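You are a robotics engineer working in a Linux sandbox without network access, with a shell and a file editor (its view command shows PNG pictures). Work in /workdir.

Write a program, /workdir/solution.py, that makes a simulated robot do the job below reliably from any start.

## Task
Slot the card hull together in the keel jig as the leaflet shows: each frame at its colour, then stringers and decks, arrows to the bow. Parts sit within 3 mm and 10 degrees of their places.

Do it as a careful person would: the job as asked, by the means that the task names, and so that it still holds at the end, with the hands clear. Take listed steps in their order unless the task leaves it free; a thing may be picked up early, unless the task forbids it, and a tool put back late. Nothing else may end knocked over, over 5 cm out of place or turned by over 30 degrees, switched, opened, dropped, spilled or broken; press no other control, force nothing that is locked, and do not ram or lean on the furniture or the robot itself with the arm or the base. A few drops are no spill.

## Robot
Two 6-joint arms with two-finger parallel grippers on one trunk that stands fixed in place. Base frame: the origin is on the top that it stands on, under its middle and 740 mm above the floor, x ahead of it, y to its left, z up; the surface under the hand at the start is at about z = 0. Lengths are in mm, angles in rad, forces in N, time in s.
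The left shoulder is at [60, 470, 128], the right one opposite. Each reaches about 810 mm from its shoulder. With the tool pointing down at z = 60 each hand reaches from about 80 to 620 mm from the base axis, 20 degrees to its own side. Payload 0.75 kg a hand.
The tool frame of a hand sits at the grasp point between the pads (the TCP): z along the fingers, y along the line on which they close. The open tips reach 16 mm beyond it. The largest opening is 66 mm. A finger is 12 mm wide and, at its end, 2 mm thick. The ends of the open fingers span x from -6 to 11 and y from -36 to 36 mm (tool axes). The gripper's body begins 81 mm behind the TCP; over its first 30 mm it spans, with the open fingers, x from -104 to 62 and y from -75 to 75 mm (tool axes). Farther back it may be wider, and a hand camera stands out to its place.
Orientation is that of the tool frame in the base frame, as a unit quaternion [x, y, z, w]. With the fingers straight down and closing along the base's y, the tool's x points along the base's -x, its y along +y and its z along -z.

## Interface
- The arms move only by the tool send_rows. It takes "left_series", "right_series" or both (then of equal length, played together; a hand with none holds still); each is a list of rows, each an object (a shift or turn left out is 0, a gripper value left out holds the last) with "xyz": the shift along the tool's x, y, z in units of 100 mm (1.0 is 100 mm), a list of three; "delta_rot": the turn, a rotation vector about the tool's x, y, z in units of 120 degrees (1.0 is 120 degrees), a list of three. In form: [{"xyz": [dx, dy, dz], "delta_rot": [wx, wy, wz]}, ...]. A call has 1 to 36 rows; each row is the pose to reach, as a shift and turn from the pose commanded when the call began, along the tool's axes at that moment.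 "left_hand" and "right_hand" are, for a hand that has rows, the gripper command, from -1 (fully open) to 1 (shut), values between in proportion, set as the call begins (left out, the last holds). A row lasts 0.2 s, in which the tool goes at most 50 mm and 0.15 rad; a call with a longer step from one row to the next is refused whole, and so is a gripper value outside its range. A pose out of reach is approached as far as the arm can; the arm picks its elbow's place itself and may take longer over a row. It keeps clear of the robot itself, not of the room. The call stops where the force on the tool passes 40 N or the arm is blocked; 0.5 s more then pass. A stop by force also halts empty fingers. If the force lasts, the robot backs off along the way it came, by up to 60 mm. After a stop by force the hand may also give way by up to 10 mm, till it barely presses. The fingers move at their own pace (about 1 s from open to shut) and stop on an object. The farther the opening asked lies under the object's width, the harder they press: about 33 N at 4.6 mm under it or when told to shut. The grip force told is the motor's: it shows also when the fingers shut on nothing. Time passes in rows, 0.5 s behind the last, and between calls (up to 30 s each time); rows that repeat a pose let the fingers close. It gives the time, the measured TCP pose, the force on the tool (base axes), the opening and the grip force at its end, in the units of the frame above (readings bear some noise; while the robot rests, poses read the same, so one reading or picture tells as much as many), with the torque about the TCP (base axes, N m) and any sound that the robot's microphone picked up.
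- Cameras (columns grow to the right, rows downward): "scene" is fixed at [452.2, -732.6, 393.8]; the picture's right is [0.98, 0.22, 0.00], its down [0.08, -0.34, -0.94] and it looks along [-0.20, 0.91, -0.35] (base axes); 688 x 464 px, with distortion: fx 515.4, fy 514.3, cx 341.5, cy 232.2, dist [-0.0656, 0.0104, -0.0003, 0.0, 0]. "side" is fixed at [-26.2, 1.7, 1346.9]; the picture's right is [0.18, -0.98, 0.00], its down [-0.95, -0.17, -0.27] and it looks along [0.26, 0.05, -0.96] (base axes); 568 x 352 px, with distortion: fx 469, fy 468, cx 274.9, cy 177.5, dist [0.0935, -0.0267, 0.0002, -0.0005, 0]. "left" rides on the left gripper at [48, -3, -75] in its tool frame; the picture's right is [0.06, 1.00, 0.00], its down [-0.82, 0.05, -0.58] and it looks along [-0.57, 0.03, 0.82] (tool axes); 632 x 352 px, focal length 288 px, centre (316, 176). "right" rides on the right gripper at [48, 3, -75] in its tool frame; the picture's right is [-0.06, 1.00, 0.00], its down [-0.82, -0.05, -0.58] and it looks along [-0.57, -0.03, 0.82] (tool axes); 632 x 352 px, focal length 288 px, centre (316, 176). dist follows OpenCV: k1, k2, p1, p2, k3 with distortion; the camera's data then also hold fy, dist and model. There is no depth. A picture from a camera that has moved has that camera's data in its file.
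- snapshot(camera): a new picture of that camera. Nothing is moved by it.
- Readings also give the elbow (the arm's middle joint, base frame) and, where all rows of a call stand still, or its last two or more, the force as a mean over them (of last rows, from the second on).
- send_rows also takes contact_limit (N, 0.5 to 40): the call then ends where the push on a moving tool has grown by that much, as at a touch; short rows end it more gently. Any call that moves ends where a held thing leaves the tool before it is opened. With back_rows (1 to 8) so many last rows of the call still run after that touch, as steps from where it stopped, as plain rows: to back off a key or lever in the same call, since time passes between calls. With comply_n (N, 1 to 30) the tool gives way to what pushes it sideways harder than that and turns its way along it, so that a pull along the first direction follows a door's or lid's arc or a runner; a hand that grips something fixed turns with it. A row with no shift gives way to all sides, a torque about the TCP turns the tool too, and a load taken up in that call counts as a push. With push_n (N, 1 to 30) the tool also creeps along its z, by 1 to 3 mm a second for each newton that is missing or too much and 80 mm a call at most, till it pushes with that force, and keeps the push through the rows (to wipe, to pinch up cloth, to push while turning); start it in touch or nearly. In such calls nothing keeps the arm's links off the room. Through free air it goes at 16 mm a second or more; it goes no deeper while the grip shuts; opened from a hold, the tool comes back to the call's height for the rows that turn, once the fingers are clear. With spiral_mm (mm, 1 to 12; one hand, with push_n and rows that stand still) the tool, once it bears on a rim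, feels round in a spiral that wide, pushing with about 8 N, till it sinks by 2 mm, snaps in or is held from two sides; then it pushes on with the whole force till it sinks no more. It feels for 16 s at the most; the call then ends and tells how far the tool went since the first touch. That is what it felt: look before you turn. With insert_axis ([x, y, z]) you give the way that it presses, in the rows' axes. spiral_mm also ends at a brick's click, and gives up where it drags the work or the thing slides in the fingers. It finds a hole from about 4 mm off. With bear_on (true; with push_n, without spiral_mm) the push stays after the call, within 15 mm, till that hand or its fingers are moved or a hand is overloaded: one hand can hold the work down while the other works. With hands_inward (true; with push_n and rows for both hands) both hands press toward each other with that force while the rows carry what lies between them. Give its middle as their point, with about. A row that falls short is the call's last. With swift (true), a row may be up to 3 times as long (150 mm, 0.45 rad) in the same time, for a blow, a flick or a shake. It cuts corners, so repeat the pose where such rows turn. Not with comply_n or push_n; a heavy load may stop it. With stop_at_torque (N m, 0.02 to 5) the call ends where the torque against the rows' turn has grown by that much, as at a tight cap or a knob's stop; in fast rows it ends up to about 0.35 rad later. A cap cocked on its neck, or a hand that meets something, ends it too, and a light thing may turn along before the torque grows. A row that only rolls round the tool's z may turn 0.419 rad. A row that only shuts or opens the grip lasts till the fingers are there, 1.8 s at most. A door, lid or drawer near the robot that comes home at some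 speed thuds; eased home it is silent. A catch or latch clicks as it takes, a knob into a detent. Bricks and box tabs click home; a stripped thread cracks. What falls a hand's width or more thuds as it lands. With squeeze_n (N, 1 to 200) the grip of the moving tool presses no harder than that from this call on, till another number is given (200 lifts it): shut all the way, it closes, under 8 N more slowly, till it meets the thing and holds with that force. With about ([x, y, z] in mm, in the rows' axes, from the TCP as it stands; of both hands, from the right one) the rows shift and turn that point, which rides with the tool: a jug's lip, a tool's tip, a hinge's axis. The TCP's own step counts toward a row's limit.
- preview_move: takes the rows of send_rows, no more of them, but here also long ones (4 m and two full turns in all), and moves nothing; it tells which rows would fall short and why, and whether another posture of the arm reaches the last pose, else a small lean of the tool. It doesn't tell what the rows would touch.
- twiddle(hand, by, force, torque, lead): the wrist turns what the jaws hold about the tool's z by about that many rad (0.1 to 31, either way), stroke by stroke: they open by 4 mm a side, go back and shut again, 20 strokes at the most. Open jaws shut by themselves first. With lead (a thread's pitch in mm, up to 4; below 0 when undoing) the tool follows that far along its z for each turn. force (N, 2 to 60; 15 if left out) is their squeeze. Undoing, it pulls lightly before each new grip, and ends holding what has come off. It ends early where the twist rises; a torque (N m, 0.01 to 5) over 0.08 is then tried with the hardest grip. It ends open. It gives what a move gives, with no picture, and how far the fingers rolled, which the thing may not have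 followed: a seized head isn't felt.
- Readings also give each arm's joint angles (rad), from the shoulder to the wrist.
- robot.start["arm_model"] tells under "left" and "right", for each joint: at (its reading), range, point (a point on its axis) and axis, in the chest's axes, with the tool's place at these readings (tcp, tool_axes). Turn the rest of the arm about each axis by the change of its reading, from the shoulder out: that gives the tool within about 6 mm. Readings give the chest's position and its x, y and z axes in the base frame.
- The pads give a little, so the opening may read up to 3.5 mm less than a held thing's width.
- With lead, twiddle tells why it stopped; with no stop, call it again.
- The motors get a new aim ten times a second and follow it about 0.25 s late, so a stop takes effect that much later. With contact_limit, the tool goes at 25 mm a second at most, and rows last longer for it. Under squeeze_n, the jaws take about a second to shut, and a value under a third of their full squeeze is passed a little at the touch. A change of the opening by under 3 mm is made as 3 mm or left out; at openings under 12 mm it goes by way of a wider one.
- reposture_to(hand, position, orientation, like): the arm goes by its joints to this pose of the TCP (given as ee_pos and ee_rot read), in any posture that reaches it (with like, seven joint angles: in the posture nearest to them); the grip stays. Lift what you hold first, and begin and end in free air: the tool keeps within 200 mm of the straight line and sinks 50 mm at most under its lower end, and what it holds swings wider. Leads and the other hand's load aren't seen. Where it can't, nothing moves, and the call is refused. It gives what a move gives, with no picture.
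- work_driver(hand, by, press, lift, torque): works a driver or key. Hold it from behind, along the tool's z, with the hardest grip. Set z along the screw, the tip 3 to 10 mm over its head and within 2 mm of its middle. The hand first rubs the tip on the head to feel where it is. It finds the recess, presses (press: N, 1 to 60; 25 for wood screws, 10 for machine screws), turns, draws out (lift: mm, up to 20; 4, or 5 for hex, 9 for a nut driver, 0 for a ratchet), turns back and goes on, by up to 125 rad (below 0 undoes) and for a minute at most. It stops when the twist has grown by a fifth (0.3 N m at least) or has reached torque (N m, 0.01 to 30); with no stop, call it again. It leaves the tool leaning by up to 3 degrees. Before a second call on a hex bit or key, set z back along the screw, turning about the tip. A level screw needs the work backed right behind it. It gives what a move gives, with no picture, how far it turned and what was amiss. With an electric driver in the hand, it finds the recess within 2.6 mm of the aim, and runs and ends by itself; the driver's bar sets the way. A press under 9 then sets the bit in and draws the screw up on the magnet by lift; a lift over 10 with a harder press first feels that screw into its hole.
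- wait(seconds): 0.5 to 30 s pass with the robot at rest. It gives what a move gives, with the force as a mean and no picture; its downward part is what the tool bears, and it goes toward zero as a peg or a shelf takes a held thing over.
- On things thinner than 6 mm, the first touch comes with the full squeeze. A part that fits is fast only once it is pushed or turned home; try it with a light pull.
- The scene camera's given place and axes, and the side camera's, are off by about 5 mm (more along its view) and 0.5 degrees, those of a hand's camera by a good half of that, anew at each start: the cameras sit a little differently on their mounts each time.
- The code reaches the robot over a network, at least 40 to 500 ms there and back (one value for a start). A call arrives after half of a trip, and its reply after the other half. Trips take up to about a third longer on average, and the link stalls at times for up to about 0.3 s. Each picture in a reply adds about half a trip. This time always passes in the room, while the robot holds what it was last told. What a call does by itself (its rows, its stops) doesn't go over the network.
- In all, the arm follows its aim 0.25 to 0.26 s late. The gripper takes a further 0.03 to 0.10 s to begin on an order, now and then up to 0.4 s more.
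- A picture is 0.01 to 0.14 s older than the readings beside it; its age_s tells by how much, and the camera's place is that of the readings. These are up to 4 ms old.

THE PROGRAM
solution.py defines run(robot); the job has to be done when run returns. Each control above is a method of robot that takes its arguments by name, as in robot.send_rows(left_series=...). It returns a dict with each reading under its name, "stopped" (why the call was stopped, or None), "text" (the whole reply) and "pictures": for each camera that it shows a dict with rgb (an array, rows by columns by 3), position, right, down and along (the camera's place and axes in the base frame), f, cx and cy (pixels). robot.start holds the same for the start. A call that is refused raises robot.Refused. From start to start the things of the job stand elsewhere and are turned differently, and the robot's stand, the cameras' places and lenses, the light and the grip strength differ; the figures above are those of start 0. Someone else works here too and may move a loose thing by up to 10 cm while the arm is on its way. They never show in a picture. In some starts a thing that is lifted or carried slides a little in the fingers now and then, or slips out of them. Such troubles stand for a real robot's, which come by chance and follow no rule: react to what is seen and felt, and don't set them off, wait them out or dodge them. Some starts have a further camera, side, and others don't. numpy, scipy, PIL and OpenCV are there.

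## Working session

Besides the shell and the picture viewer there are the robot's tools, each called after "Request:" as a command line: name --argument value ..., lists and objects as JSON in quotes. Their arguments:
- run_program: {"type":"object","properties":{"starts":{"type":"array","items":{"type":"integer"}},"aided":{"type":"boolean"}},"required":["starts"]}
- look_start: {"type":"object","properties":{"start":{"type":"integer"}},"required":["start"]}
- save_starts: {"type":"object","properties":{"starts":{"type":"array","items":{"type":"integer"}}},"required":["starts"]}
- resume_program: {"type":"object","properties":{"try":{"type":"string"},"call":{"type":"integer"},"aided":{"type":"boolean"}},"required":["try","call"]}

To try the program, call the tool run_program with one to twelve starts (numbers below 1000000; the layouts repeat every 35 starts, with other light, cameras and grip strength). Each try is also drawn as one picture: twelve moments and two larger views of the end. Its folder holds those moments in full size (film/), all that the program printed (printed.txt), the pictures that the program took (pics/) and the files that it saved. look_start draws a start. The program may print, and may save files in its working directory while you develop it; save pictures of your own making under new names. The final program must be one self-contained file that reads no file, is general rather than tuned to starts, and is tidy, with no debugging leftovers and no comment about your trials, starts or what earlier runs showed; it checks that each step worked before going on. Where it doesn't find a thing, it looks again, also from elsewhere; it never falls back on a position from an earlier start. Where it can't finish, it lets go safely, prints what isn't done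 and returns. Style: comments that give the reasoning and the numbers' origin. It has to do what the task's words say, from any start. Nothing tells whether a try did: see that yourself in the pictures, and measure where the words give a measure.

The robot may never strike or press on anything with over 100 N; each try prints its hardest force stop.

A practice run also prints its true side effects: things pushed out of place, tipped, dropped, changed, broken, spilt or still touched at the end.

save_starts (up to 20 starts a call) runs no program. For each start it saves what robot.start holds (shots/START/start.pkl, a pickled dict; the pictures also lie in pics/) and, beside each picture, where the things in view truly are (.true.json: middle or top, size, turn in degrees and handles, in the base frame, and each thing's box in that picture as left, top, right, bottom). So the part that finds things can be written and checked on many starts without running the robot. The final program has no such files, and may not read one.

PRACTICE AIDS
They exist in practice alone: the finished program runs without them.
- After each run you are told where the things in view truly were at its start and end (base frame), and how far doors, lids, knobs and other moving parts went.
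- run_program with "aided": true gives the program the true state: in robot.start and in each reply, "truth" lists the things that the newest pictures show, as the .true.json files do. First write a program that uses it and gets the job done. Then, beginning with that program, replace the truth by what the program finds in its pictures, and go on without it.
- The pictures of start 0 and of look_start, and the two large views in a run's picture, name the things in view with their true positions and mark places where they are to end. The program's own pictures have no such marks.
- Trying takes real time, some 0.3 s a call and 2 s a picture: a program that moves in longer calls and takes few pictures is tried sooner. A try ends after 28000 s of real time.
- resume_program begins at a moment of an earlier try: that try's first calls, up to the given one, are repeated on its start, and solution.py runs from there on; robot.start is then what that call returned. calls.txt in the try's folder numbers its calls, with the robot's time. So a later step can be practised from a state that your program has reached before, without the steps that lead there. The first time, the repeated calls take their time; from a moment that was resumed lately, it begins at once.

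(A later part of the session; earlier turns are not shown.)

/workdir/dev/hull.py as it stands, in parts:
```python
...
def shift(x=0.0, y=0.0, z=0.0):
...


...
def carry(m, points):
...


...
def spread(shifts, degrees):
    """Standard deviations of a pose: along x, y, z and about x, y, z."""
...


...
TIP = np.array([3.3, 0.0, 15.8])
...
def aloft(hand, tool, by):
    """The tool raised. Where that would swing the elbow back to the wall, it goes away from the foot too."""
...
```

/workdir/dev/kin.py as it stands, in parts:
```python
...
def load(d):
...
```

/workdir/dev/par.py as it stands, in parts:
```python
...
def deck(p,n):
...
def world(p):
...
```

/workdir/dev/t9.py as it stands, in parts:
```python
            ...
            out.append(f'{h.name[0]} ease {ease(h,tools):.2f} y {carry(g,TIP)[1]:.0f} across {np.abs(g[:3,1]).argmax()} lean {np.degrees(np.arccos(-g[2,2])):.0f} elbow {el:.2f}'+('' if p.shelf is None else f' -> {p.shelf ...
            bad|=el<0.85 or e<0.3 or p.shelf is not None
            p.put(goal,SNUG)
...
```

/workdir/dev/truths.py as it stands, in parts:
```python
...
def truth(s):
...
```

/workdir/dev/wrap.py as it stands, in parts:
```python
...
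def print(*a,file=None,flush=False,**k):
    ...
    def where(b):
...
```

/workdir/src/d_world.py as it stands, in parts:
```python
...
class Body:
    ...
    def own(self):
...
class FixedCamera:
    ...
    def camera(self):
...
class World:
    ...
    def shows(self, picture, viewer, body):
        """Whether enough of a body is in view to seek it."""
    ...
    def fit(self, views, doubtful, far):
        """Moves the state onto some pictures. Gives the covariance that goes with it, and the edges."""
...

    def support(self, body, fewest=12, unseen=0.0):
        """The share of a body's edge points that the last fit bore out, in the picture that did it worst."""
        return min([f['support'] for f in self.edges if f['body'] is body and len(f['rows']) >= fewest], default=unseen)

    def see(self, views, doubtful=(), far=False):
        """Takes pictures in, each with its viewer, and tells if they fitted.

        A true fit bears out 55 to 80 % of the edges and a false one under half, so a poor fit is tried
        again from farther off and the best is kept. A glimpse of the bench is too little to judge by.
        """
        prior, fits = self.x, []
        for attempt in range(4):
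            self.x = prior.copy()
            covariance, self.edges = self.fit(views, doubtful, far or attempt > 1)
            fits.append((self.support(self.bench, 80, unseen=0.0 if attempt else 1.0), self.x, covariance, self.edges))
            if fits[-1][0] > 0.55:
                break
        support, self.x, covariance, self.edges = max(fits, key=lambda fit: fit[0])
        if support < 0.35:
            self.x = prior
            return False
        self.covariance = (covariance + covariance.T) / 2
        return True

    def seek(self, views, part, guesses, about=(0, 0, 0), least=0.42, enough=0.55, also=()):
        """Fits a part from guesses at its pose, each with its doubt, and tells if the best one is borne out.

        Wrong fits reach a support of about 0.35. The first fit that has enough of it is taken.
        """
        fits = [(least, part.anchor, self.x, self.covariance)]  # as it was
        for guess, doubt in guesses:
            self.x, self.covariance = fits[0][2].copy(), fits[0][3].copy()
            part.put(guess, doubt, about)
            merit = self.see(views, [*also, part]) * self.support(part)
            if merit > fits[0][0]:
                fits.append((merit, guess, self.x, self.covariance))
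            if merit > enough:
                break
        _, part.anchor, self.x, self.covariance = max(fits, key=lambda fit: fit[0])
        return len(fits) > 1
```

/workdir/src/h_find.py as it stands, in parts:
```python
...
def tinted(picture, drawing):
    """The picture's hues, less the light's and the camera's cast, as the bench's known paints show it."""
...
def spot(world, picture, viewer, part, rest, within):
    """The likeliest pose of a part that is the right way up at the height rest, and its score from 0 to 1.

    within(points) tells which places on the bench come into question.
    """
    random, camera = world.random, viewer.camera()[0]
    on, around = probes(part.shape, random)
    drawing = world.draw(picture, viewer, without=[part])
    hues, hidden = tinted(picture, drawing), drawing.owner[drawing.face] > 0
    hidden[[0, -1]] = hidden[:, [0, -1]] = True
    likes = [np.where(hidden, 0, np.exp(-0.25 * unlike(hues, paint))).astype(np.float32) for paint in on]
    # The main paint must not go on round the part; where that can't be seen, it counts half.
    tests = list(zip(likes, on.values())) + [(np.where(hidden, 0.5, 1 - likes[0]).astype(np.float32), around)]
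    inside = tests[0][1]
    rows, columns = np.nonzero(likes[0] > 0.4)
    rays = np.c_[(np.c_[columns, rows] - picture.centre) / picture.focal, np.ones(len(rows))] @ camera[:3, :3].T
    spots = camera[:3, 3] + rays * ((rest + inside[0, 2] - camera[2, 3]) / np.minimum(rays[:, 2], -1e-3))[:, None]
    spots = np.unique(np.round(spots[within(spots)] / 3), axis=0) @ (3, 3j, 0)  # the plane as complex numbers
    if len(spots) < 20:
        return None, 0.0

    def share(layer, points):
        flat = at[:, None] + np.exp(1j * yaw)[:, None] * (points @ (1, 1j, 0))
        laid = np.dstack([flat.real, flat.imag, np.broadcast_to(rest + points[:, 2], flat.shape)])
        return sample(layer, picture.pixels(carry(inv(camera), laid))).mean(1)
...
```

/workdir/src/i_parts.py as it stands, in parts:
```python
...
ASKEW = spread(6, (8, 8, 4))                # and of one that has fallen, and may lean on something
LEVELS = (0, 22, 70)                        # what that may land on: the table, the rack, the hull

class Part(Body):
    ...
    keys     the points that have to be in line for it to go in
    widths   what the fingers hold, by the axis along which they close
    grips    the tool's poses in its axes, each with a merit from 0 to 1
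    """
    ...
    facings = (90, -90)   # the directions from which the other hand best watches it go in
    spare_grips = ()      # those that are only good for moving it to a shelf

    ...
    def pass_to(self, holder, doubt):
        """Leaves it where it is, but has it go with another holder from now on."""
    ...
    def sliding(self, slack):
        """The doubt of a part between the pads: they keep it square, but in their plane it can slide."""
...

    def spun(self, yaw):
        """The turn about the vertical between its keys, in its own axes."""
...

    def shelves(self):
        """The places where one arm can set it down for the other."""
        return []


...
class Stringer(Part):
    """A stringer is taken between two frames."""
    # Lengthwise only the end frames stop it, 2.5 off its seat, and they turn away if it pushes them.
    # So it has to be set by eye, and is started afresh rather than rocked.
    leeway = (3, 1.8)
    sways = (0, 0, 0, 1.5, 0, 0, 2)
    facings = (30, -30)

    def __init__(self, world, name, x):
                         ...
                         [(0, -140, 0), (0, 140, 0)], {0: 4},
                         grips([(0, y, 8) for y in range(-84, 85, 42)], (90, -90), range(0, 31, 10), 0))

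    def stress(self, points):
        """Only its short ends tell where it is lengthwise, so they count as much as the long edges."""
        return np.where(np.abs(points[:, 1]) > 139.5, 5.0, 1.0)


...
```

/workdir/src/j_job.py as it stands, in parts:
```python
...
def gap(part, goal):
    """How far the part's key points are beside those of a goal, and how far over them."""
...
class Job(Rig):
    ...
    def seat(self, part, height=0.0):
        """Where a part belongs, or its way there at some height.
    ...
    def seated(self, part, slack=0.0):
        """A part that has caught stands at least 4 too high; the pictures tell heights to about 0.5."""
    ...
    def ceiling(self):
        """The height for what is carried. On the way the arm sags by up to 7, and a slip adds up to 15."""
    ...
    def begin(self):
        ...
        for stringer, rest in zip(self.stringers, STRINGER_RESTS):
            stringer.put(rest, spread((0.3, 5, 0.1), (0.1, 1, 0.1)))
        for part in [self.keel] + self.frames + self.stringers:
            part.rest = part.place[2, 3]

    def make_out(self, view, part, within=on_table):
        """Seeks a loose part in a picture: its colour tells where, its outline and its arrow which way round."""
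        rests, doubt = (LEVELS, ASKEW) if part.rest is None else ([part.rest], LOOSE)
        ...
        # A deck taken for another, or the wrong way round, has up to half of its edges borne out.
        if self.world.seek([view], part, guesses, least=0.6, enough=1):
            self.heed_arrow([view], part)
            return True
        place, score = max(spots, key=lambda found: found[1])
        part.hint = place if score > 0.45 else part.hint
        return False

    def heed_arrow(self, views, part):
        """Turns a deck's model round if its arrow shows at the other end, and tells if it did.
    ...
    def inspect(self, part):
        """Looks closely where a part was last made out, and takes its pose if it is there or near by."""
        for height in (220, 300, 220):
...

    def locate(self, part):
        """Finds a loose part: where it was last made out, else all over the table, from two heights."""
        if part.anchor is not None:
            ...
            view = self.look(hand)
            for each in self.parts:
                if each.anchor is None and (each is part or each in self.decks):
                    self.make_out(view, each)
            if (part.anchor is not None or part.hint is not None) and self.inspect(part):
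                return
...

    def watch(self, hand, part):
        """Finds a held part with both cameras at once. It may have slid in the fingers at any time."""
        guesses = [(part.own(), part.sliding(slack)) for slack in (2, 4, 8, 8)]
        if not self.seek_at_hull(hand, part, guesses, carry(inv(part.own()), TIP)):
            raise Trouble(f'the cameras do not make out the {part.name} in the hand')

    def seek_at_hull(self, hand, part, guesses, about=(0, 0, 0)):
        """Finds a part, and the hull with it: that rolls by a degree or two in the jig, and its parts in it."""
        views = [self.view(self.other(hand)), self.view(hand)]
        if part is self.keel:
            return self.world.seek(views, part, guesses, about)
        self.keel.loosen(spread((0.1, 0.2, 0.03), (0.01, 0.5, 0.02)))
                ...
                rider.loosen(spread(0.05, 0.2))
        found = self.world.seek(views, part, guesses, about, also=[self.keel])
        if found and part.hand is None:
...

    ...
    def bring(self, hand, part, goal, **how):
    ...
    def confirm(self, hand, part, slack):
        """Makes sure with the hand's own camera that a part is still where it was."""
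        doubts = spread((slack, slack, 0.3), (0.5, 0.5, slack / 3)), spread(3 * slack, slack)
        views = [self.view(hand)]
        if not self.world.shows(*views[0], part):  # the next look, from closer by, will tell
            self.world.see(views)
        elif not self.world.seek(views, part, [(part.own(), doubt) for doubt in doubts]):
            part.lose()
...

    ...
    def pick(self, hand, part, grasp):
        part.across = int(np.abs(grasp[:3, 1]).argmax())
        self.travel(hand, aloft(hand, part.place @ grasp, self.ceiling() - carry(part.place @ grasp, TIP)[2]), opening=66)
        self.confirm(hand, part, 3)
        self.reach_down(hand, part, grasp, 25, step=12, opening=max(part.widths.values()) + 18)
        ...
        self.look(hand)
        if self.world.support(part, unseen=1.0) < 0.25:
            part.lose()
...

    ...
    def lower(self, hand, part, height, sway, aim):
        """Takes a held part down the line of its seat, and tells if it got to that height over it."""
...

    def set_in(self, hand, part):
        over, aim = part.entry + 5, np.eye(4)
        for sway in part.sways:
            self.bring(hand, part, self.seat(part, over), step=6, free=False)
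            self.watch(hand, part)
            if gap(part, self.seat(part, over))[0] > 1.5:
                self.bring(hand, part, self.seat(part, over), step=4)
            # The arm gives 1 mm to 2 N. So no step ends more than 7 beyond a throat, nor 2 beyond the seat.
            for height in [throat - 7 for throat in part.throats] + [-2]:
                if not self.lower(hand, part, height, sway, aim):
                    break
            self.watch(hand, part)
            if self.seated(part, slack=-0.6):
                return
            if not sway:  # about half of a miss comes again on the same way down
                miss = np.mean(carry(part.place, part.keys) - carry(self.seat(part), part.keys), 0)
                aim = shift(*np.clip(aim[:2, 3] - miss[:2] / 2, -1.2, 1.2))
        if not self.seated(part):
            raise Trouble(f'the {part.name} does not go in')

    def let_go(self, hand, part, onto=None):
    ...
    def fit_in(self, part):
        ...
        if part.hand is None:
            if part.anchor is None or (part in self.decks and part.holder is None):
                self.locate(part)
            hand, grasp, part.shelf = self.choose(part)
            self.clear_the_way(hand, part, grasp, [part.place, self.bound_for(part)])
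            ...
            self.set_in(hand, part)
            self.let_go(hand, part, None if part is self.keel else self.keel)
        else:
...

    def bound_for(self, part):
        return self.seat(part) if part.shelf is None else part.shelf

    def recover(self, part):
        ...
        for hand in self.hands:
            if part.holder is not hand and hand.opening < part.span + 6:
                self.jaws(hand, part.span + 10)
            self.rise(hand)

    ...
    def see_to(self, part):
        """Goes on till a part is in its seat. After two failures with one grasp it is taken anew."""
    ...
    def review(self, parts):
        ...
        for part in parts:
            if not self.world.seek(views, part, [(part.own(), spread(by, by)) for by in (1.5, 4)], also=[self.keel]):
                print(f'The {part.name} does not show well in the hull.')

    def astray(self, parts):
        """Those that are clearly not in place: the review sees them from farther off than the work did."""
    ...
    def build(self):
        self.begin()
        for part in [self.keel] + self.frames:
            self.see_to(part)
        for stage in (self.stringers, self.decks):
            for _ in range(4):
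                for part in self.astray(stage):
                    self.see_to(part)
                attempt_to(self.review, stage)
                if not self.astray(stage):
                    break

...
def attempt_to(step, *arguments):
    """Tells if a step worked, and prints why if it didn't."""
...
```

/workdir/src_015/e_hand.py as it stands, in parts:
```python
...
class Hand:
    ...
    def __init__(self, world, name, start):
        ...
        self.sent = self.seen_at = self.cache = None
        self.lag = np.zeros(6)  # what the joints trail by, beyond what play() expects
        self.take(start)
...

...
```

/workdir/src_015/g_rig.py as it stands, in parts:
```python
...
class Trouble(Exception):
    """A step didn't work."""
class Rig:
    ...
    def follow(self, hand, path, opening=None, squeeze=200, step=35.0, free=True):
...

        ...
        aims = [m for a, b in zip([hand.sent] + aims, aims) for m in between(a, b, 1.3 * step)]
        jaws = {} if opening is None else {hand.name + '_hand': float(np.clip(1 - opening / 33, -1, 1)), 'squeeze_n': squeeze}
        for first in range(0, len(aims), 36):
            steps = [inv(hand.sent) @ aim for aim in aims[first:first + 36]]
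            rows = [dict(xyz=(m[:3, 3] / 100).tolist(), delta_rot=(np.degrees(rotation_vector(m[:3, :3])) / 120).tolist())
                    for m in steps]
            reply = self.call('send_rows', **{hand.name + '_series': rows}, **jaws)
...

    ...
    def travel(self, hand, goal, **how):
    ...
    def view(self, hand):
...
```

```bash
cd /workdir; rm -rf src_016; cp -r src src_016; python3 - <<'E'
import re
def sub(f,a,b,n=1):
    p='src/'+f; s=open(p).read(); assert s.count(a)==n,(f,a,s.count(a)); open(p,'w').write(s.replace(a,b))
# --- world
sub('d_world.py','''    def support(self, body, fewest=12, unseen=0.0):
        """The share of a body's edge points that the last fit bore out, in the picture that did it worst."""
        return min([f['support'] for f in self.edges if f['body'] is body and len(f['rows']) >= fewest], default=unseen)
''','''    def supports(self, body, fewest=12):
        """The share of a body's edge points that the last fit bore out, in each picture that shows it."""
        return [f['support'] for f in self.edges if f['body'] is body and len(f['rows']) >= fewest]
''')
sub('d_world.py','''            fits.append((self.support(self.bench, 80, unseen=0.0 if attempt else 1.0), self.x, covariance, self.edges))
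            if fits[-1][0] > 0.55:
''','''            support = min(self.supports(self.bench, 80), default=0.0 if attempt else 1.0)
            fits.append((support, self.x, covariance, self.edges))
            if support > 0.55:
''')
sub('d_world.py','''        Wrong fits reach a support of about 0.35. The first fit that has enough of it is taken.
        """
        fits = [(least, part.anchor, self.x, self.covariance)]  # as it was
        for guess, doubt in guesses:
            self.x, self.covariance = fits[0][2].copy(), fits[0][3].copy()
            part.put(guess, doubt, about)
            merit = self.see(views, [*also, part]) * self.support(part)
            if merit > fits[0][0]:
                fits.append((merit, guess, self.x, self.covariance))
            if merit > enough:
                break
        _, part.anchor, self.x, self.covariance = max(fits, key=lambda fit: fit[0])
        return len(fits) > 1
''','''        Wrong fits reach a support of about 0.35. The first fit that has enough of it is taken. The likelier
        guesses come first, so a later one has to do better by more than the scatter of a fit, 0.03.
        """
        x, covariance = self.x, self.covariance
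        best = 0.0, part.anchor, x, covariance
        for guess, doubt in guesses:
            self.x, self.covariance = x.copy(), covariance.copy()
            part.put(guess, doubt, about)
            supports = self.see(views, [*also, part]) and self.supports(part) or [0.0]
            if min(supports) > least and np.mean(supports) > best[0] + 0.03:
                best = np.mean(supports), guess, self.x, self.covariance
            if min(supports) > enough:
                break
        merit, part.anchor, self.x, self.covariance = best
        return merit > 0
''')
# --- hand / rig
sub('e_hand.py','''        self.lag = np.zeros(6)''','''        self.shut = False       # whether the fingers were last told to shut
        self.lag = np.zeros(6)''')
sub('g_rig.py','''        jaws = {} if opening is None else {hand.name + '_hand': float(np.clip(1 - opening / 33, -1, 1)), 'squeeze_n': squeeze}
''','''        jaws = {}
        if opening is not None:
            hand.shut = opening == 0
            jaws = {hand.name + '_hand': float(np.clip(1 - opening / 33, -1, 1)), 'squeeze_n': squeeze}
''')
# --- spot
sub('h_find.py','''    hues, hidden = tinted(picture, drawing), drawing.owner[drawing.face] > 0
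    hidden[[0, -1]] = hidden[:, [0, -1]] = True
''','''    pixels = np.dstack(np.indices(picture.size[::-1])[::-1])
    rays = np.insert((pixels - picture.centre) / picture.focal, 2, 1, 2) @ camera[:3, :3].T
    # Where the model shows something higher than what the part lies on, the part can't show.
    hues, hidden = tinted(picture, drawing), rays[..., 2] > (rest + 2 - camera[2, 3]) * drawing.near
    hidden[[0, -1]] = hidden[:, [0, -1]] = True
''')
sub('h_find.py','''    inside = tests[0][1]
    rows, columns = np.nonzero(likes[0] > 0.4)
    rays = np.c_[(np.c_[columns, rows] - picture.centre) / picture.focal, np.ones(len(rows))] @ camera[:3, :3].T
''','''    inside, rays = tests[0][1], rays[likes[0] > 0.4]
''')
# --- parts
sub('i_parts.py','LEVELS = (0, 22, 70)  ','LEVELS = (0, 22, 78)  ')
sub('i_parts.py','''    spare_grips = ()      # those''','''    slides = ()           # the shifts along its y that a fit has to be tried from
    spare_grips = ()      # those''')
sub('i_parts.py','''    def spun(self, yaw):''','''    def standing(self, slack):
        """The doubt of a part in a slot: it can only slide along that, and lean a little."""
        along = np.arange(3) == 1 - self.across
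        return spread(np.where(along, slack, 0.3), np.where(along, 1, 0.4))

    def spun(self, yaw):''')
sub('i_parts.py','''    """A stringer is taken between two frames."""
''','''    """A stringer is taken between two frames, and clear of the cheeks of its rests."""
''')
sub('i_parts.py','''    leeway = (3, 1.8)
    sways = (0, 0, 0, 1.5, 0, 0, 2)
    facings = (30, -30)
''','''    leeway = (3, 2)
    sways = (0, 0, 0, 1.5, 0, 0, 2)
    facings = (30, -30)
    slides = (3, -3, 6, -6, 10, -10, 14, -14)
''')
sub('i_parts.py',"for y in range(-84, 85, 42)], (90, -90), range(0, 31, 10), 0))","for y in (-42, 0, 42)], (90, -90), range(0, 31, 10), 0))")
sub('i_parts.py','''        return np.where(np.abs(points[:, 1]) > 139.5, 5.0, 1.0)
''','''        return np.where((np.abs(points[:, 1]) > 139.5) & (points[:, 2] < 15.5), 5.0, 1.0)

    def put(self, anchor, doubt, about=(0, 0, 0)):
        """Other edges are easily taken for those ends, so no single fit may move it far lengthwise."""
        super().put(anchor, np.minimum(doubt, (np.inf, 0.8, np.inf, np.inf, np.inf, np.inf)), about)
''')
sub('i_parts.py','''    def shelves(self):
        """The tops of the emptied''','''    def standing(self, slack):
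        """It lies flat, unless it has fallen."""
        tilt = 0.5 if self.rest is not None else slack
        return spread((slack, slack, tilt), (tilt, tilt, slack / 3))

    def shelves(self):
        """The tops of the emptied''')
# --- job
sub('j_job.py',"stringer.put(rest, spread((0.3, 5, 0.1), (0.1, 1, 0.1)))","stringer.put(rest, spread((0.3, 1, 0.1), (0.1, 1, 0.1)))")
sub('j_job.py','''        for part in [self.keel] + self.frames + self.stringers:
            part.rest = part.place[2, 3]
''','')
sub('j_job.py','''"""Seeks a loose part in a picture: its''','''"""Seeks a loose deck in a picture: its''')
sub('j_job.py','''        if self.world.seek([view], part, guesses, least=0.6, enough=1):
            self.heed_arrow([view], part)
            return True
''','''        if self.world.seek([view], part, guesses, least=0.6, enough=1):
            if self.world.shows(*view, part):
                self.heed_arrow([view], part)
                return True
            part.anchor = None
''')
sub('j_job.py','''"""Looks closely where a part was last''','''"""Looks closely where a deck was last''')
sub('j_job.py','''"""Finds a loose part: where''','''"""Finds a loose deck: where''')
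sub('j_job.py','''            for each in self.parts:
                if each.anchor is None and (each is part or each in self.decks):
                    self.make_out(view, each)
''','''            for deck in self.decks:
                if deck.anchor is None:
                    self.make_out(view, deck)
''')
sub('j_job.py','''    def watch(self, hand, part):
        """Finds a held part with both cameras at once. It may have slid in the fingers at any time."""
        guesses = [(part.own(), part.sliding(slack)) for slack in (2, 4, 8, 8)]
        if not self.seek_at_hull(hand, part, guesses, carry(inv(part.own()), TIP)):
            raise Trouble(f'the cameras do not make out the {part.name} in the hand')

    def seek_at_hull(self, hand, part, guesses, about=(0, 0, 0)):
''','''    def retrace(self, part):
        """Finds a part that stands on edge: where it last was, came from or belongs, from either side."""
        places = [place for place in (part.hint, part.source, self.seat(part)) if place is not None]
        for place, hand in itertools.product(places, self.hands):
            guesses = [(place @ shift(y=by), part.standing(3)) for by in (0, *part.slides)] + [(place, spread(4, 3))]
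            if attempt_to(self.stand_by, hand, place[:3, 3], part.facings):
                if self.world.seek([self.view(hand)], part, guesses, enough=1):
                    return
        raise Trouble(f'the {part.name} stands nowhere that it could')

    def watch(self, hand, part, clear=True):
        """Finds a held part with both cameras at once. It may have slid in the fingers at any time.

        clear tells that it is over the hull: down in there, the frames' edges pass for a stringer's ends.
        """
        guesses = [(part.own(), part.sliding(slack)) for slack in (2, 4, 8, 8)]
        slid = [(part.own() @ shift(y=by), part.sliding(3)) for by in part.slides if clear]
        if not self.seek_at_hull(hand, part, guesses + slid, about=carry(inv(part.own()), TIP), enough=0.7 if slid else 0.55):
            raise Trouble(f'the cameras do not make out the {part.name} in the hand')

    def seek_at_hull(self, hand, part, guesses, **how):
''')
sub('j_job.py',"return self.world.seek(views, part, guesses, about)","return self.world.seek(views, part, guesses, **how)")
sub('j_job.py',"found = self.world.seek(views, part, guesses, about, also=[self.keel])","found = self.world.seek(views, part, guesses, also=[self.keel], **how)")
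sub('j_job.py','''        doubts = spread((slack, slack, 0.3), (0.5, 0.5, slack / 3)), spread(3 * slack, slack)
        views = [self.view(hand)]
''','''        views, guesses = [self.view(hand)], [(part.own(), part.standing(by)) for by in (slack, 3 * slack)]
        least = 0.42 if part in self.decks else 0.3  # seen edge-on between shadows, true edges are missed too
''')
sub('j_job.py',"elif not self.world.seek(views, part, [(part.own(), doubt) for doubt in doubts]):","elif not self.world.seek(views, part, guesses, least=least):")
sub('j_job.py','''        self.travel(hand, aloft(hand, part.place @ grasp, self.ceiling() - carry(part.place @ grasp, TIP)[2]), opening=66)
''','''        height = max(self.ceiling() - carry(part.place @ grasp, TIP)[2], 40)
        self.travel(hand, aloft(hand, part.place @ grasp, height), opening=66)
''')
sub('j_job.py',"if self.world.support(part, unseen=1.0) < 0.25:","if min(self.world.supports(part), default=1) < 0.25:")
sub('j_job.py','''        over, aim = part.entry + 5, np.eye(4)
        for sway in part.sways:
            self.bring(hand, part, self.seat(part, over), step=6, free=False)
            self.watch(hand, part)
            if gap(part, self.seat(part, over))[0] > 1.5:
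                self.bring(hand, part, self.seat(part, over), step=4)
            # The arm gives 1 mm to 2 N. So no step ends more than 7 beyond a throat, nor 2 beyond the seat.
            for height in [throat - 7 for throat in part.throats] + [-2]:
                if not self.lower(hand, part, height, sway, aim):
                    break
            self.watch(hand, part)
            if self.seated(part, slack=-0.6):
                return
            if not sway:  # about half of a miss comes again on the same way down
                miss = np.mean(carry(part.place, part.keys) - carry(self.seat(part), part.keys), 0)
                aim = shift(*np.clip(aim[:2, 3] - miss[:2] / 2, -1.2, 1.2))
        if not self.seated(part):
            raise Trouble(f'the {part.name} does not go in')
''','''        aim = np.eye(4)
        for sway in part.sways:
            if gap(part, self.seat(part))[1] < 1.8:  # it is down, and only has to slide along its slots
                self.bring(hand, part, aim @ self.seat(part), step=4, free=False)
            else:
                self.descend(hand, part, sway, aim)
            self.watch(hand, part, clear=False)
            if self.seated(part, slack=-0.6):
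                return
            if not sway:  # about half of a miss comes again on the same way
                miss = np.mean(carry(part.place, part.keys) - carry(self.seat(part), part.keys), 0)
                aim = shift(*np.clip(aim[:2, 3] - miss[:2] / 2, (-1.2, -2), (1.2, 2)))
        if not self.seated(part):
            raise Trouble(f'the {part.name} does not go in')
''')
sub('j_job.py','''    def set_in(self, hand, part):
''','''    def descend(self, hand, part, sway, aim):
        """Lines a held part up 5 over whatever it meets first, and takes it down as far as it goes."""
        self.bring(hand, part, aim @ self.seat(part, part.entry + 5), step=6, free=False)
        self.watch(hand, part)
        over = aim @ self.seat(part, part.entry + 5)
        if gap(part, over)[0] > 1.5:
            self.bring(hand, part, over, step=4)
        # The arm gives 1 mm to 2 N. So no step ends more than 7 beyond a throat, nor 2 beyond the seat.
        for height in [throat - 7 for throat in part.throats] + [-2]:
            if not self.lower(hand, part, height, sway, aim):
                break

    def set_in(self, hand, part):
''')
sub('j_job.py','''            if part.anchor is None or (part in self.decks and part.holder is None):
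                self.locate(part)
''','''            if part in self.decks and part.holder is None:
                self.locate(part)
            elif part.anchor is None:
                self.retrace(part)
            if self.seated(part):  # it has slipped into its place
                return part.pass_to(self.holder_of(part), spread(0.5, 0.5))
''')
sub('j_job.py',"self.let_go(hand, part, None if part is self.keel else self.keel)","self.let_go(hand, part, self.holder_of(part))")
sub('j_job.py','''    def bound_for(self, part):''','''    def holder_of(self, part):
        """What a part goes with once it is seated."""
        return None if part is self.keel else self.keel

    def bound_for(self, part):''')
sub('j_job.py','''            if part.holder is not hand and hand.opening < part.span + 6:
                self.jaws(hand, part.span + 10)
''','''            if hand.shut and part.holder is not hand:
                self.jaws(hand, hand.opening + 13)
''')
sub('j_job.py','''        for part in [self.keel] + self.frames:
            self.see_to(part)
        for stage in (self.stringers, self.decks):
            for _ in range(4):
                for part in self.astray(stage):
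                    self.see_to(part)
                attempt_to(self.review, stage)
''','''        self.see_to(self.keel)
        # A stringer that is drawn back may take frames along, so its review takes them in too.
        for stage, beside in ((self.frames, []), (self.stringers, self.frames), (self.decks, [])):
            for _ in range(4):
                for part in self.astray(stage):
                    self.see_to(part)
                attempt_to(self.review, stage + beside)
''')
sub('j_job.py',"for by in (1.5, 4)], also=[self.keel]):","for by in (1, 4)], also=[self.keel]):")
E
./mkdev.sh; cd dev; python3 - <<'E'
from truths import truth
import numpy as np
seen={}
for s in range(35):
    T=truth(s); o=np.array(T['black frame']['centre'][:2]); seen.setdefault(tuple(o),s)
    if s==0: print(list(T))
    print(s,o,[ (np.array(t['centre'][:2])-o).tolist() for n,t in T.items() if 'stringer' in n or n=='keel'])
print(seen)
E
```

```text
['keel', 'red frame', 'orange frame', 'yellow frame', 'green frame', 'teal frame', 'blue frame', 'purple frame', 'pink frame', 'black frame', 'stringer', 'bow deck', 'fore deck', 'middle deck', 'stern deck']
0 [385.  70.] [[138.0, 5.0], [106.0, -7.0]]
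1 [385.  70.] [[138.0, 5.0], [106.0, 0.0]]
2 [385.  20.] [[138.0, 5.0], [106.0, 0.0]]
3 [335.  20.] [[138.0, 5.0], [106.0, 0.0]]
4 [385.  20.] [[138.0, 5.0], [106.0, 0.0]]
5 [335.  70.] [[138.0, 5.0], [106.0, 0.0]]
6 [335.  20.] [[138.0, 5.0], [106.0, 0.0]]
7 [385.  70.] [[138.0, 5.0], [106.0, 0.0]]
8 [385.  20.] [[138.0, 5.0], [106.0, 0.0]]
9 [335.  20.] [[138.0, 5.0], [106.0, 0.0]]
10 [335.  20.] [[138.0, 5.0], [106.0, 0.0]]
11 [385. 120.] [[138.0, 5.0], [106.0, 0.0]]
12 [335. 120.] [[138.0, 5.0], [106.0, 0.0]]
13 [335.  70.] [[138.0, 5.0], [106.0, 0.0]]
14 [335.  20.] [[138.0, 5.0], [106.0, 0.0]]
15 [385.  70.] [[138.0, 5.0], [106.0, 0.0]]
16 [335.  20.] [[138.0, 5.0], [106.0, 0.0]]
17 [335.  20.] [[138.0, 5.0], [106.0, 0.0]]
18 [335.  20.] [[138.0, 5.0], [106.0, 0.0]]
19 [385.  20.] [[138.0, 5.0], [106.0, 0.0]]
20 [335.  20.] [[138.0, 5.0], [106.0, 0.0]]
21 [385.  20.] [[138.0, 5.0], [106.0, 0.0]]
22 [385.  70.] [[138.0, 5.0], [106.0, 0.0]]
23 [385.  70.] [[138.0, 5.0], [106.0, 0.0]]
24 [335.  20.] [[138.0, 5.0], [106.0, 0.0]]
25 [385.  20.] [[138.0, 5.0], [106.0, 0.0]]
26 [335. 120.] [[138.0, 5.0], [106.0, 0.0]]
27 [385.  20.] [[138.0, 5.0], [106.0, 0.0]]
28 [335. 120.] [[138.0, 5.0], [106.0, 0.0]]
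29 [385.  20.] [[138.0, 5.0], [106.0, 0.0]]
30 [335.  70.] [[138.0, 5.0], [120.0, 7.0]]
31 [385.  70.] [[138.0, 5.0], [106.0, 0.0]]
32 [335.  20.] [[138.0, 5.0], [106.0, 0.0]]
33 [335.  20.] [[138.0, 5.0], [106.0, 0.0]]
34 [385.  70.] [[138.0, 5.0], [106.0, 0.0]]
{(np.float64(385.0), np.float64(70.0)): 0, (np.float64(385.0), np.float64(20.0)): 2, (np.float64(335.0), np.float64(20.0)): 3, (np.float64(335.0), np.float64(70.0)): 5, (np.float64(385.0), np.float64(120.0)): 11, (np.float64(335.0), np.float64(120.0)): 12}
```

```bash
cd /workdir/dev; python3 - <<'E'
import json
for s in (0,30,1):
    for n in('side','scene','left','right'):
        try: L=json.load(open(f'/workdir/shots/{s}/pics/000_{n}.true.json'))['things']
        except FileNotFoundError: continue
        for t in L:
            if 'stringer' in t['name']: print(s,n,t)
E
sed -i 's/bad|=el<0.85/bad|="string" in p.name or el<0.85/' t9.py; python3 t9.py 0 2 3 5 11 12 | grep -v deck
```

```text
0 side {'name': 'stringer', 'centre': [459.0, 70.0, 14.0], 'size': [285.0, 4.0, 16.0], 'yaw': -90.0, 'tilt': 0, 'foot_top_z': [6.0, 22.0], 'box': [268, 135, 326, 147]}
0 side {'name': 'stringer', 'centre': [491.0, 63.0, 14.0], 'size': [285.0, 4.0, 16.0], 'yaw': -90.0, 'tilt': 0, 'foot_top_z': [6.0, 22.0], 'box': [255, 122, 332, 137]}
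0 scene {'name': 'stringer', 'centre': [459.0, 70.0, 14.0], 'size': [285.0, 4.0, 16.0], 'yaw': -90.0, 'tilt': 0, 'foot_top_z': [6.0, 22.0], 'box': [443, 242, 451, 323]}
0 scene {'name': 'stringer', 'centre': [491.0, 63.0, 14.0], 'size': [285.0, 4.0, 16.0], 'yaw': -90.0, 'tilt': 0, 'foot_top_z': [6.0, 22.0], 'box': [464, 245, 470, 327]}
0 left {'name': 'stringer', 'centre': [459.0, 70.0, 14.0], 'size': [285.0, 4.0, 16.0], 'yaw': -90.0, 'tilt': 0, 'foot_top_z': [6.0, 22.0], 'box': [210, 152, 371, 176]}
0 left {'name': 'stringer', 'centre': [491.0, 63.0, 14.0], 'size': [285.0, 4.0, 16.0], 'yaw': -90.0, 'tilt': 0, 'foot_top_z': [6.0, 22.0], 'box': [201, 174, 360, 197]}
0 right {'name': 'stringer', 'centre': [459.0, 70.0, 14.0], 'size': [285.0, 4.0, 16.0], 'yaw': -90.0, 'tilt': 0, 'foot_top_z': [6.0, 22.0], 'box': [363, 136, 623, 173]}
0 right {'name': 'stringer', 'centre': [491.0, 63.0, 14.0], 'size': [285.0, 4.0, 16.0], 'yaw': -90.0, 'tilt': 0, 'foot_top_z': [6.0, 22.0], 'box': [358, 180, 424, 197]}
30 side {'name': 'stringer', 'centre': [409.0, 70.0, 14.0], 'size': [285.0, 4.0, 16.0], 'yaw': -90.0, 'tilt': 0, 'foot_top_z': [6.0, 22.0], 'box': [230, 139, 319, 146]}
30 side {'name': 'stringer', 'centre': [455.0, 77.0, 14.0], 'size': [285.0, 4.0, 16.0], 'yaw': -90.0, 'tilt': 0, 'foot_top_z': [6.0, 22.0], 'box': [246, 127, 317, 132]}
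30 scene {'name': 'stringer', 'centre': [409.0, 70.0, 14.0], 'size': [285.0, 4.0, 16.0], 'yaw': -90.0, 'tilt': 0, 'foot_top_z': [6.0, 22.0], 'box': [413, 241, 442, 311]}
30 scene {'name': 'stringer', 'centre': [455.0, 77.0, 14.0], 'size': [285.0, 4.0, 16.0], 'yaw': -90.0, 'tilt': 0, 'foot_top_z': [6.0, 22.0], 'box': [444, 241, 465, 313]}
30 left {'name': 'stringer', 'centre': [409.0, 70.0, 14.0], 'size': [285.0, 4.0, 16.0], 'yaw': -90.0, 'tilt': 0, 'foot_top_z': [6.0, 22.0], 'box': [125, 90, 356, 111]}
30 left {'name': 'stringer', 'centre': [455.0, 77.0, 14.0], 'size': [285.0, 4.0, 16.0], 'yaw': -90.0, 'tilt': 0, 'foot_top_z': [6.0, 22.0], 'box': [142, 124, 356, 143]}
30 right {'name': 'stringer', 'centre': [409.0, 70.0, 14.0], 'size': [285.0, 4.0, 16.0], 'yaw': -90.0, 'tilt': 0, 'foot_top_z': [6.0, 22.0], 'box': [373, 90, 632, 108]}
30 right {'name': 'stringer', 'centre': [455.0, 77.0, 14.0], 'size': [285.0, 4.0, 16.0], 'yaw': -90.0, 'tilt': 0, 'foot_top_z': [6.0, 22.0], 'box': [376, 127, 618, 143]}
1 side {'name': 'stringer', 'centre': [459.0, 70.0, 14.0], 'size': [285.0, 4.0, 16.0], 'yaw': -90.0, 'tilt': 0, 'foot_top_z': [6.0, 22.0], 'box': [204, 133, 295, 144]}
1 side {'name': 'stringer', 'centre': [491.0, 70.0, 14.0], 'size': [285.0, 4.0, 16.0], 'yaw': -90.0, 'tilt': 0, 'foot_top_z': [6.0, 22.0], 'box': [208, 121, 293, 134]}
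1 scene {'name': 'stringer', 'centre': [459.0, 70.0, 14.0], 'size': [285.0, 4.0, 16.0], 'yaw': -90.0, 'tilt': 0, 'foot_top_z': [6.0, 22.0], 'box': [333, 229, 415, 276]}
1 scene {'name': 'stringer', 'centre': [491.0, 70.0, 14.0], 'size': [285.0, 4.0, 16.0], 'yaw': -90.0, 'tilt': 0, 'foot_top_z': [6.0, 22.0], 'box': [338, 221, 422, 270]}
1 left {'name': 'stringer', 'centre': [459.0, 70.0, 14.0], 'size': [285.0, 4.0, 16.0], 'yaw': -90.0, 'tilt': 0, 'foot_top_z': [6.0, 22.0], 'box': [214, 146, 368, 157]}
1 left {'name': 'stringer', 'centre': [491.0, 70.0, 14.0], 'size': [285.0, 4.0, 16.0], 'yaw': -90.0, 'tilt': 0, 'foot_top_z': [6.0, 22.0], 'box': [147, 168, 364, 179]}
1 right {'name': 'stringer', 'centre': [459.0, 70.0, 14.0], 'size': [285.0, 4.0, 16.0], 'yaw': -90.0, 'tilt': 0, 'foot_top_z': [6.0, 22.0], 'box': [401, 158, 421, 169]}
1 right {'name': 'stringer', 'centre': [491.0, 70.0, 14.0], 'size': [285.0, 4.0, 16.0], 'yaw': -90.0, 'tilt': 0, 'foot_top_z': [6.0, 22.0], 'box': [397, 180, 431, 192]}
start 0 bench 385.0 70.0
   yellow frame   r ease 0.54 y 0 across 1 lean 30 elbow 0.82 -> -40 | l ease 0.97 y 0 across 1 lean 20 elbow 1.09 0.3s
   black frame    l ease 0.86 y 0 across 1 lean 25 elbow 0.90 -> -80 | r ease 0.97 y 0 across 1 lean 20 elbow 0.96 0.8s
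   far stringer   l ease 1.00 y 42 across 0 lean 0 elbow 0.90 0.2s
   near stringer  l ease 0.68 y 42 across 0 lean 10 elbow 0.86 0.1s
start 2 bench 385.0 20.0
   yellow frame   r ease 0.97 y 0 across 1 lean 20 elbow 1.03 -> -40 | l ease 0.73 y 0 across 1 lean 30 elbow 0.91 0.3s
   purple frame   l ease 0.73 y 0 across 1 lean 30 elbow 0.91 -> -40 | r ease 0.97 y 0 across 1 lean 20 elbow 1.03 0.6s
   far stringer   l ease 1.00 y 42 across 0 lean 20 elbow 1.03 0.2s
   near stringer  l ease 0.73 y 42 across 0 lean 30 elbow 1.04 0.1s
start 3 bench 335.0 20.0
   yellow frame   r ease 0.97 y 0 across 1 lean 20 elbow 1.18 -> -40 | l ease 0.97 y 0 across 1 lean 20 elbow 0.91 0.3s
   purple frame   l ease 0.97 y 0 across 1 lean 20 elbow 0.91 -> -40 | r ease 0.97 y 0 across 1 lean 20 elbow 1.18 0.5s
   far stringer   l ease 1.00 y 0 across 0 lean 20 elbow 1.08 0.2s
   near stringer  l ease 0.78 y 42 across 0 lean 10 elbow 0.91 0.2s
start 5 bench 335.0 70.0
   yellow frame   r ease 0.86 y 0 across 1 lean 25 elbow 0.90 -> -40 | l ease 0.97 y 0 across 1 lean 20 elbow 1.24 0.4s
   black frame    l ease 0.97 y 0 across 1 lean 20 elbow 0.98 -> -80 | r ease 0.97 y 0 across 1 lean 20 elbow 1.12 0.8s
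   far stringer   l ease 1.00 y 0 across 0 lean 0 elbow 0.91 0.2s
   near stringer  l ease 0.78 y 0 across 0 lean 10 elbow 0.96 0.2s
start 11 bench 385.0 120.0
   keel           l ease 0.38 y 82 across 0 lean 0 elbow 0.84 0.4s
   blue frame     r ease 0.92 y 0 across 1 lean 20 elbow 0.88 -> -120 | l ease 0.92 y 0 across 1 lean 20 elbow 0.88 0.6s
   black frame    l ease 0.92 y 0 across 1 lean 20 elbow 0.88 -> -120 | r ease 0.92 y 0 across 1 lean 20 elbow 0.88 0.9s
   far stringer   l ease 1.00 y 0 across 0 lean 0 elbow 0.95 0.2s
   near stringer  l ease 0.78 y 0 across 0 lean 10 elbow 0.91 0.2s
start 12 bench 335.0 120.0
   blue frame     r ease 0.73 y 0 across 1 lean 20 elbow 0.82 0.1s
   black frame    l ease 0.63 y 0 across 1 lean 25 elbow 0.81 0.1s
   far stringer   l ease 1.00 y 0 across 0 lean 0 elbow 1.18 0.2s
   near stringer  l ease 0.78 y 0 across 0 lean 0 elbow 1.02 0.2s
```

```bash
cd /workdir; ls -d runs/*start30 runs/*start0; f=$(ls -d runs/*start30 | tail -1); grep -n "PICK.*stringer" -A7 $f/log.txt | cut -c1-230 | head -60; cat $f/printed.txt | head; python3 dev/m.py v/a.png 1 scale=1.5 shots/30/pics/000_left.png shots/30/pics/000_right.png
```

```text
runs/013_start0
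runs/013_start30
      see 0f 0.70/418 0.5s
      see 0l 0.69/529 0.5s (10.2 1.7)
      see 0r 0.70/416 0.5s (4.3 0.9)
FIT_IN [c0] keel
TAKE [c0] keel
PICK [c0] left keel  grasp [ 0. 40. 32.] z [0.0, 0.0, -1.0]
     7.6 c2 l 17 to [137.6  48.3 104.8] miss [-0.2 -1.  -1.   0.  -0.  -0.4] open 66.0 grip 0.0 F [-19.  17.  -3.]
      see 1l 0.69/430 0.1s (3.5 0.2) | keel 0.74/133 by [ 0.  -0.   0.1  0.1  0.4 -0. ] at [138.1   5.    6.1] -0.0
    10.1 c4 l  4 to [138.   48.2  79. ] miss [-1.1 -0.5 -1.7  0.1  0.2  0.1] open 21.8 grip 0.1 F [ 2. -1.  5.]
      see 2l 0.70/330 0.1s (0.2 0.1) | keel 0.74/136 by [-0.3 -0.2  0.1 -0.   0.1 -0.1] at [137.8   4.9   6.2] -0.1grep: runs/013_start30/log.txt: No such file or directory
```

View /workdir/v/a.png

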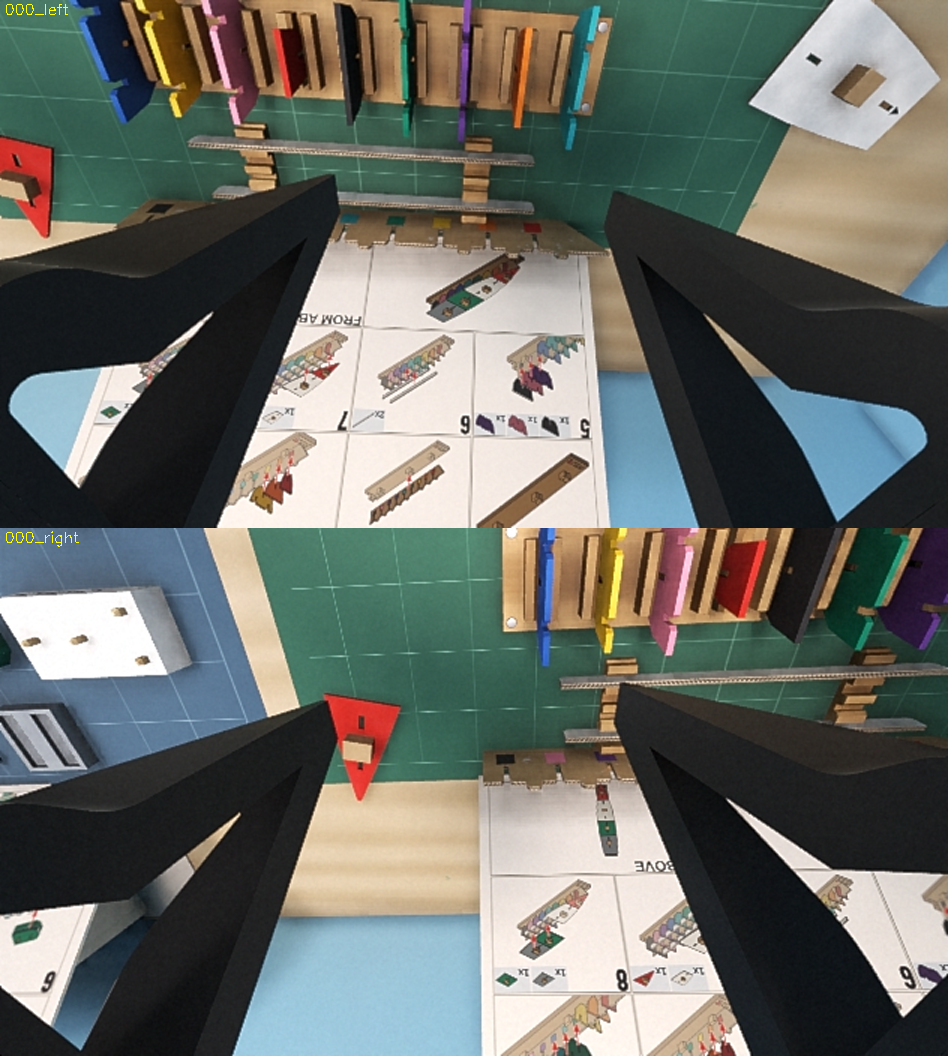

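```bash
cd /workdir; grep -n "stringer" runs/013_start30/printed.txt | head -30; grep -n "PICK.*stringer" -A8 runs/013_start30/printed.txt | cut -c1-230 | head -50; tail -22 runs/013_start30/printed.txt | cut -c1-150
```

```text
288:FIT_IN [c271] far stringer
289:TAKE [c271] far stringer
291:PICK [c272] left far stringer  grasp [0. 0. 8.] z [0.0, 0.0, -1.0]
306:SET_IN [c287] left far stringer
312:LET_GO [c294] left far stringer keel
317:FIT_IN [c299] near stringer
318:TAKE [c299] near stringer
320:PICK [c300] left near stringer  grasp [ 0. 42.  8.] z [0.0, 0.0, -1.0]
338:SET_IN [c316] left near stringer
344:LET_GO [c323] left near stringer keel
653:END far stringer [239.5  29.9  56.4] off [ 0.5  0.  -0.2  0.1 -0.4  0.1]
654:END near stringer [194.9  29.9  56.9] off [-0.7 -0.2 -0.4  0.4  3.6  0.2]
291:PICK [c272] left far stringer  grasp [0. 0. 8.] z [0.0, 0.0, -1.0]
292-   454.8 c273 l 10 to [ 73.6  -3.3 104.8] miss [ 0.8  0.9 -1.7  0.   0.2  0.1] open 66.0 grip 0.0 F [-18.  19.  -5.]
293-      see 111l 0.71/717 0.1s (1.0 0.2) | far 0.83/100 by [0.  0.5 0.  0.  0.  0. ] at [74.1  0.5  5.8] 0.0
294-   457.8 c275 l  6 to [73.7 -2.8 54.6] miss [-0.   0.2 -1.6  0.2  0.2  0. ] open 22.4 grip 0.0 F [ 3. -3.  6.]
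295-      see 112l 0.73/474 0.1s (0.6 0.1) | far 0.82/123 by [ 0.  -0.   0.  -0.1  0.   0. ] at [74.2  0.5  5.8] 0.1
296-   460.2 c277 l  4 to [73.7 -2.8 29.6] miss [ 0.1 -0.5 -1.   0.2  0.1 -0. ] open 22.4 grip 0.0 F [ 3. -3.  6.]
297-      see 113l 0.70/469 0.1s (0.1 0.1)
298-   463.1 c279 l  2 to [73.7 -2.8 29.7] miss [-0.7  0.  -3.   0.2  0.3  0. ] open 22.4 grip 0.1 F [ 14. -16.  -3.]
299-   464.4 c280 l  2 to [73.7 -2.8 29.7] miss [-0.3 -0.2 -0.4 -0.2 -0.   0. ] open 22.4 grip 0.1 F [ 17. -19.  -2.]
--
320:PICK [c300] left near stringer  grasp [ 0. 42.  8.] z [0.0, 0.0, -1.0]
321-   498.0 c301 l 11 to [106.4  39.4 104.8] miss [ 0.1  0.1 -0.5 -0.1 -0.1 -0.3] open 66.0 grip 0.0 F [-18.  16.  -5.]
322-      see 122l 0.72/595 0.1s (0.8 0.3) | near 0.40/111 by [-7.3 -0.   0.   0.  -0.1  0.1] at [99.   0.7  6.1] 0.2
323-      see 122l 0.72/597 0.1s (0.8 0.3) | near 0.69/135 by [13.7 -0.2  0.  -0.  -0.2 -0. ] at [120.    0.5   5.9] 0.1
324-   501.1 c303 l  6 to [120.1  39.3  54.7] miss [-0.   1.4  0.2 -0.1 -0.2 -0.4] open 22.6 grip 0.0 F [ 2. -3.  6.]
325-      see 123l 0.73/421 0.1s (0.1 0.0) | near 0.78/134 by [ 0. -0.  0.  0. -0.  0.] at [120.    0.5   5.9] 0.1
326-   503.8 c305 l  5 to [120.1  39.2  29.7] miss [ 0.5  0.1 -0.9  0.2  0.1  0.1] open 22.6 grip 0.0 F [ 5. -3.  6.]
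327-      see 124l 0.72/310 0.1s (0.2 0.0)
328-   506.7 c307 l  2 to [120.1  39.2  29.8] miss [-0.6  0.7 -2.7  0.3  0.3  0.1] open 22.6 grip 0.1 F [ 4. -3. -7.]
      arrow [[None, -0.12], [0.83, -0.08]]
FINISH [c511]
   890.8 c512 l 24 to [-76.2 228.7 217.7] miss [-0.2  0.8 -0.6  0.3 -0.1  0.1] open 66.0 grip 0.0 F [ 9. -8.  3.]
   894.2 c513 r 10 to [ -70.6 -366.7  216.4] miss [-0.2  0.1 -0.7  0.3 -0.1  0.1] open 66.0 grip 0.1 F [-8. -7. -9.]
The hull is built.
END keel [217.3  74.   42.8] off [-0.3 -0.1 -0.  -0.   0.5  0. ]
END red frame [218.7 219.   39.4] off [ 0.5  0.   0.   0.1 -0.7  0.1]
END orange frame [218.4 176.4  39.5] off [ 0.3 -0.4  0.   0.3 -0.1 -0. ]
END yellow frame [218.4 134.6  39.7] off [ 0.3 -0.4  0.1  0.   0.6  0.7]
END green frame [217.9  92.8  39.8] off [ 0.3 -0.1  0.   0.1  0.4  0.6]
END teal frame [217.2  50.7  39.9] off [ 0.2 -0.2 -0.   0.4 -0.   0.4]
END blue frame [216.8   9.   39.9] off [ 0.3  0.  -0.1  0.1 -0.4  0.2]
END purple frame [216.3 -33.1  40.1] off [ 0.1 -0.3 -0.  -0.3 -0.1  0.2]
END pink frame [216.  -75.   40.1] off [ 0.2 -0.1 -0.2 -0.3 -0.3  0.4]
END black frame [ 215.7 -117.    40.3] off [ 0.3  0.1 -0.2  0.2 -0.2 -0.1]
END far stringer [239.5  29.9  56.4] off [ 0.5  0.  -0.2  0.1 -0.4  0.1]
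END near stringer [194.9  29.9  56.9] off [-0.7 -0.2 -0.4  0.4  3.6  0.2]
END bow deck [219.2 229.6  74. ] off [ 0.1 -0.5  0.2 -0.1 -0.3  0. ]
END fore deck [218.1 114.   74.3] off [ 0.   0.   0.1  0.4 -0.5  0.1]
END middle deck [216.9   9.2  74.4] off [-0.2  0.3 -0.1  1.  -0.5  0.3]
END stern deck [216.6 -85.5  74.7] off [ 0.3 -0.5 -0.1  0.3 -0.5  0. ]
real 1113 cpu 52 sim 894.2
```

```bash
cd /workdir/dev; python3 - <<'E'
import json,numpy as np,collections
rows=collections.defaultdict(collections.Counter)
for s in range(35):
    T={}
    for n in('side','scene','left','right'):
        try: L=json.load(open(f'/workdir/shots/{s}/pics/000_{n}.true.json'))['things']
        except FileNotFoundError: continue
        for t in L: T[(t['name'],tuple(t['centre']))]=t
    o=np.array([t for (n,_),t in T.items() if n=='black frame'][0]['centre'][:2])
    for (n,c),t in T.items():
        if 'deck' not in n: rows[n][(tuple((np.array(c[:2])-o).tolist()),c[2],t['yaw'],t['tilt'])]+=1
for n,c in rows.items(): print(n,dict(c))
E
```

```text
keel {((138.0, 5.0), 36.0, -90.0, 0): 35}
red frame {((0.0, -40.0), 31.0, -90.0, 0): 35}
orange frame {((0.0, 120.0), 31.0, -90.0, 0): 35}
yellow frame {((0.0, -120.0), 31.0, -90.0, 0): 35}
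green frame {((0.0, 40.0), 31.0, -90.0, 0): 35}
teal frame {((0.0, 160.0), 31.0, -90.0, 0): 35}
blue frame {((0.0, -160.0), 31.0, -90.0, 0): 35}
purple frame {((0.0, 80.0), 31.0, -90.0, 0): 35}
pink frame {((0.0, -80.0), 31.0, -90.0, 0): 35}
black frame {((0.0, 0.0), 31.0, -90.0, 0): 35}
stringer {((74.0, 0.0), 14.0, -90.0, 0): 34, ((106.0, -7.0), 14.0, -90.0, 0): 1, ((106.0, 0.0), 14.0, -90.0, 0): 33, ((74.0, -8.0), 14.0, -90.0, 0): 1, ((120.0, 7.0), 14.0, -90.0, 0): 1}
```

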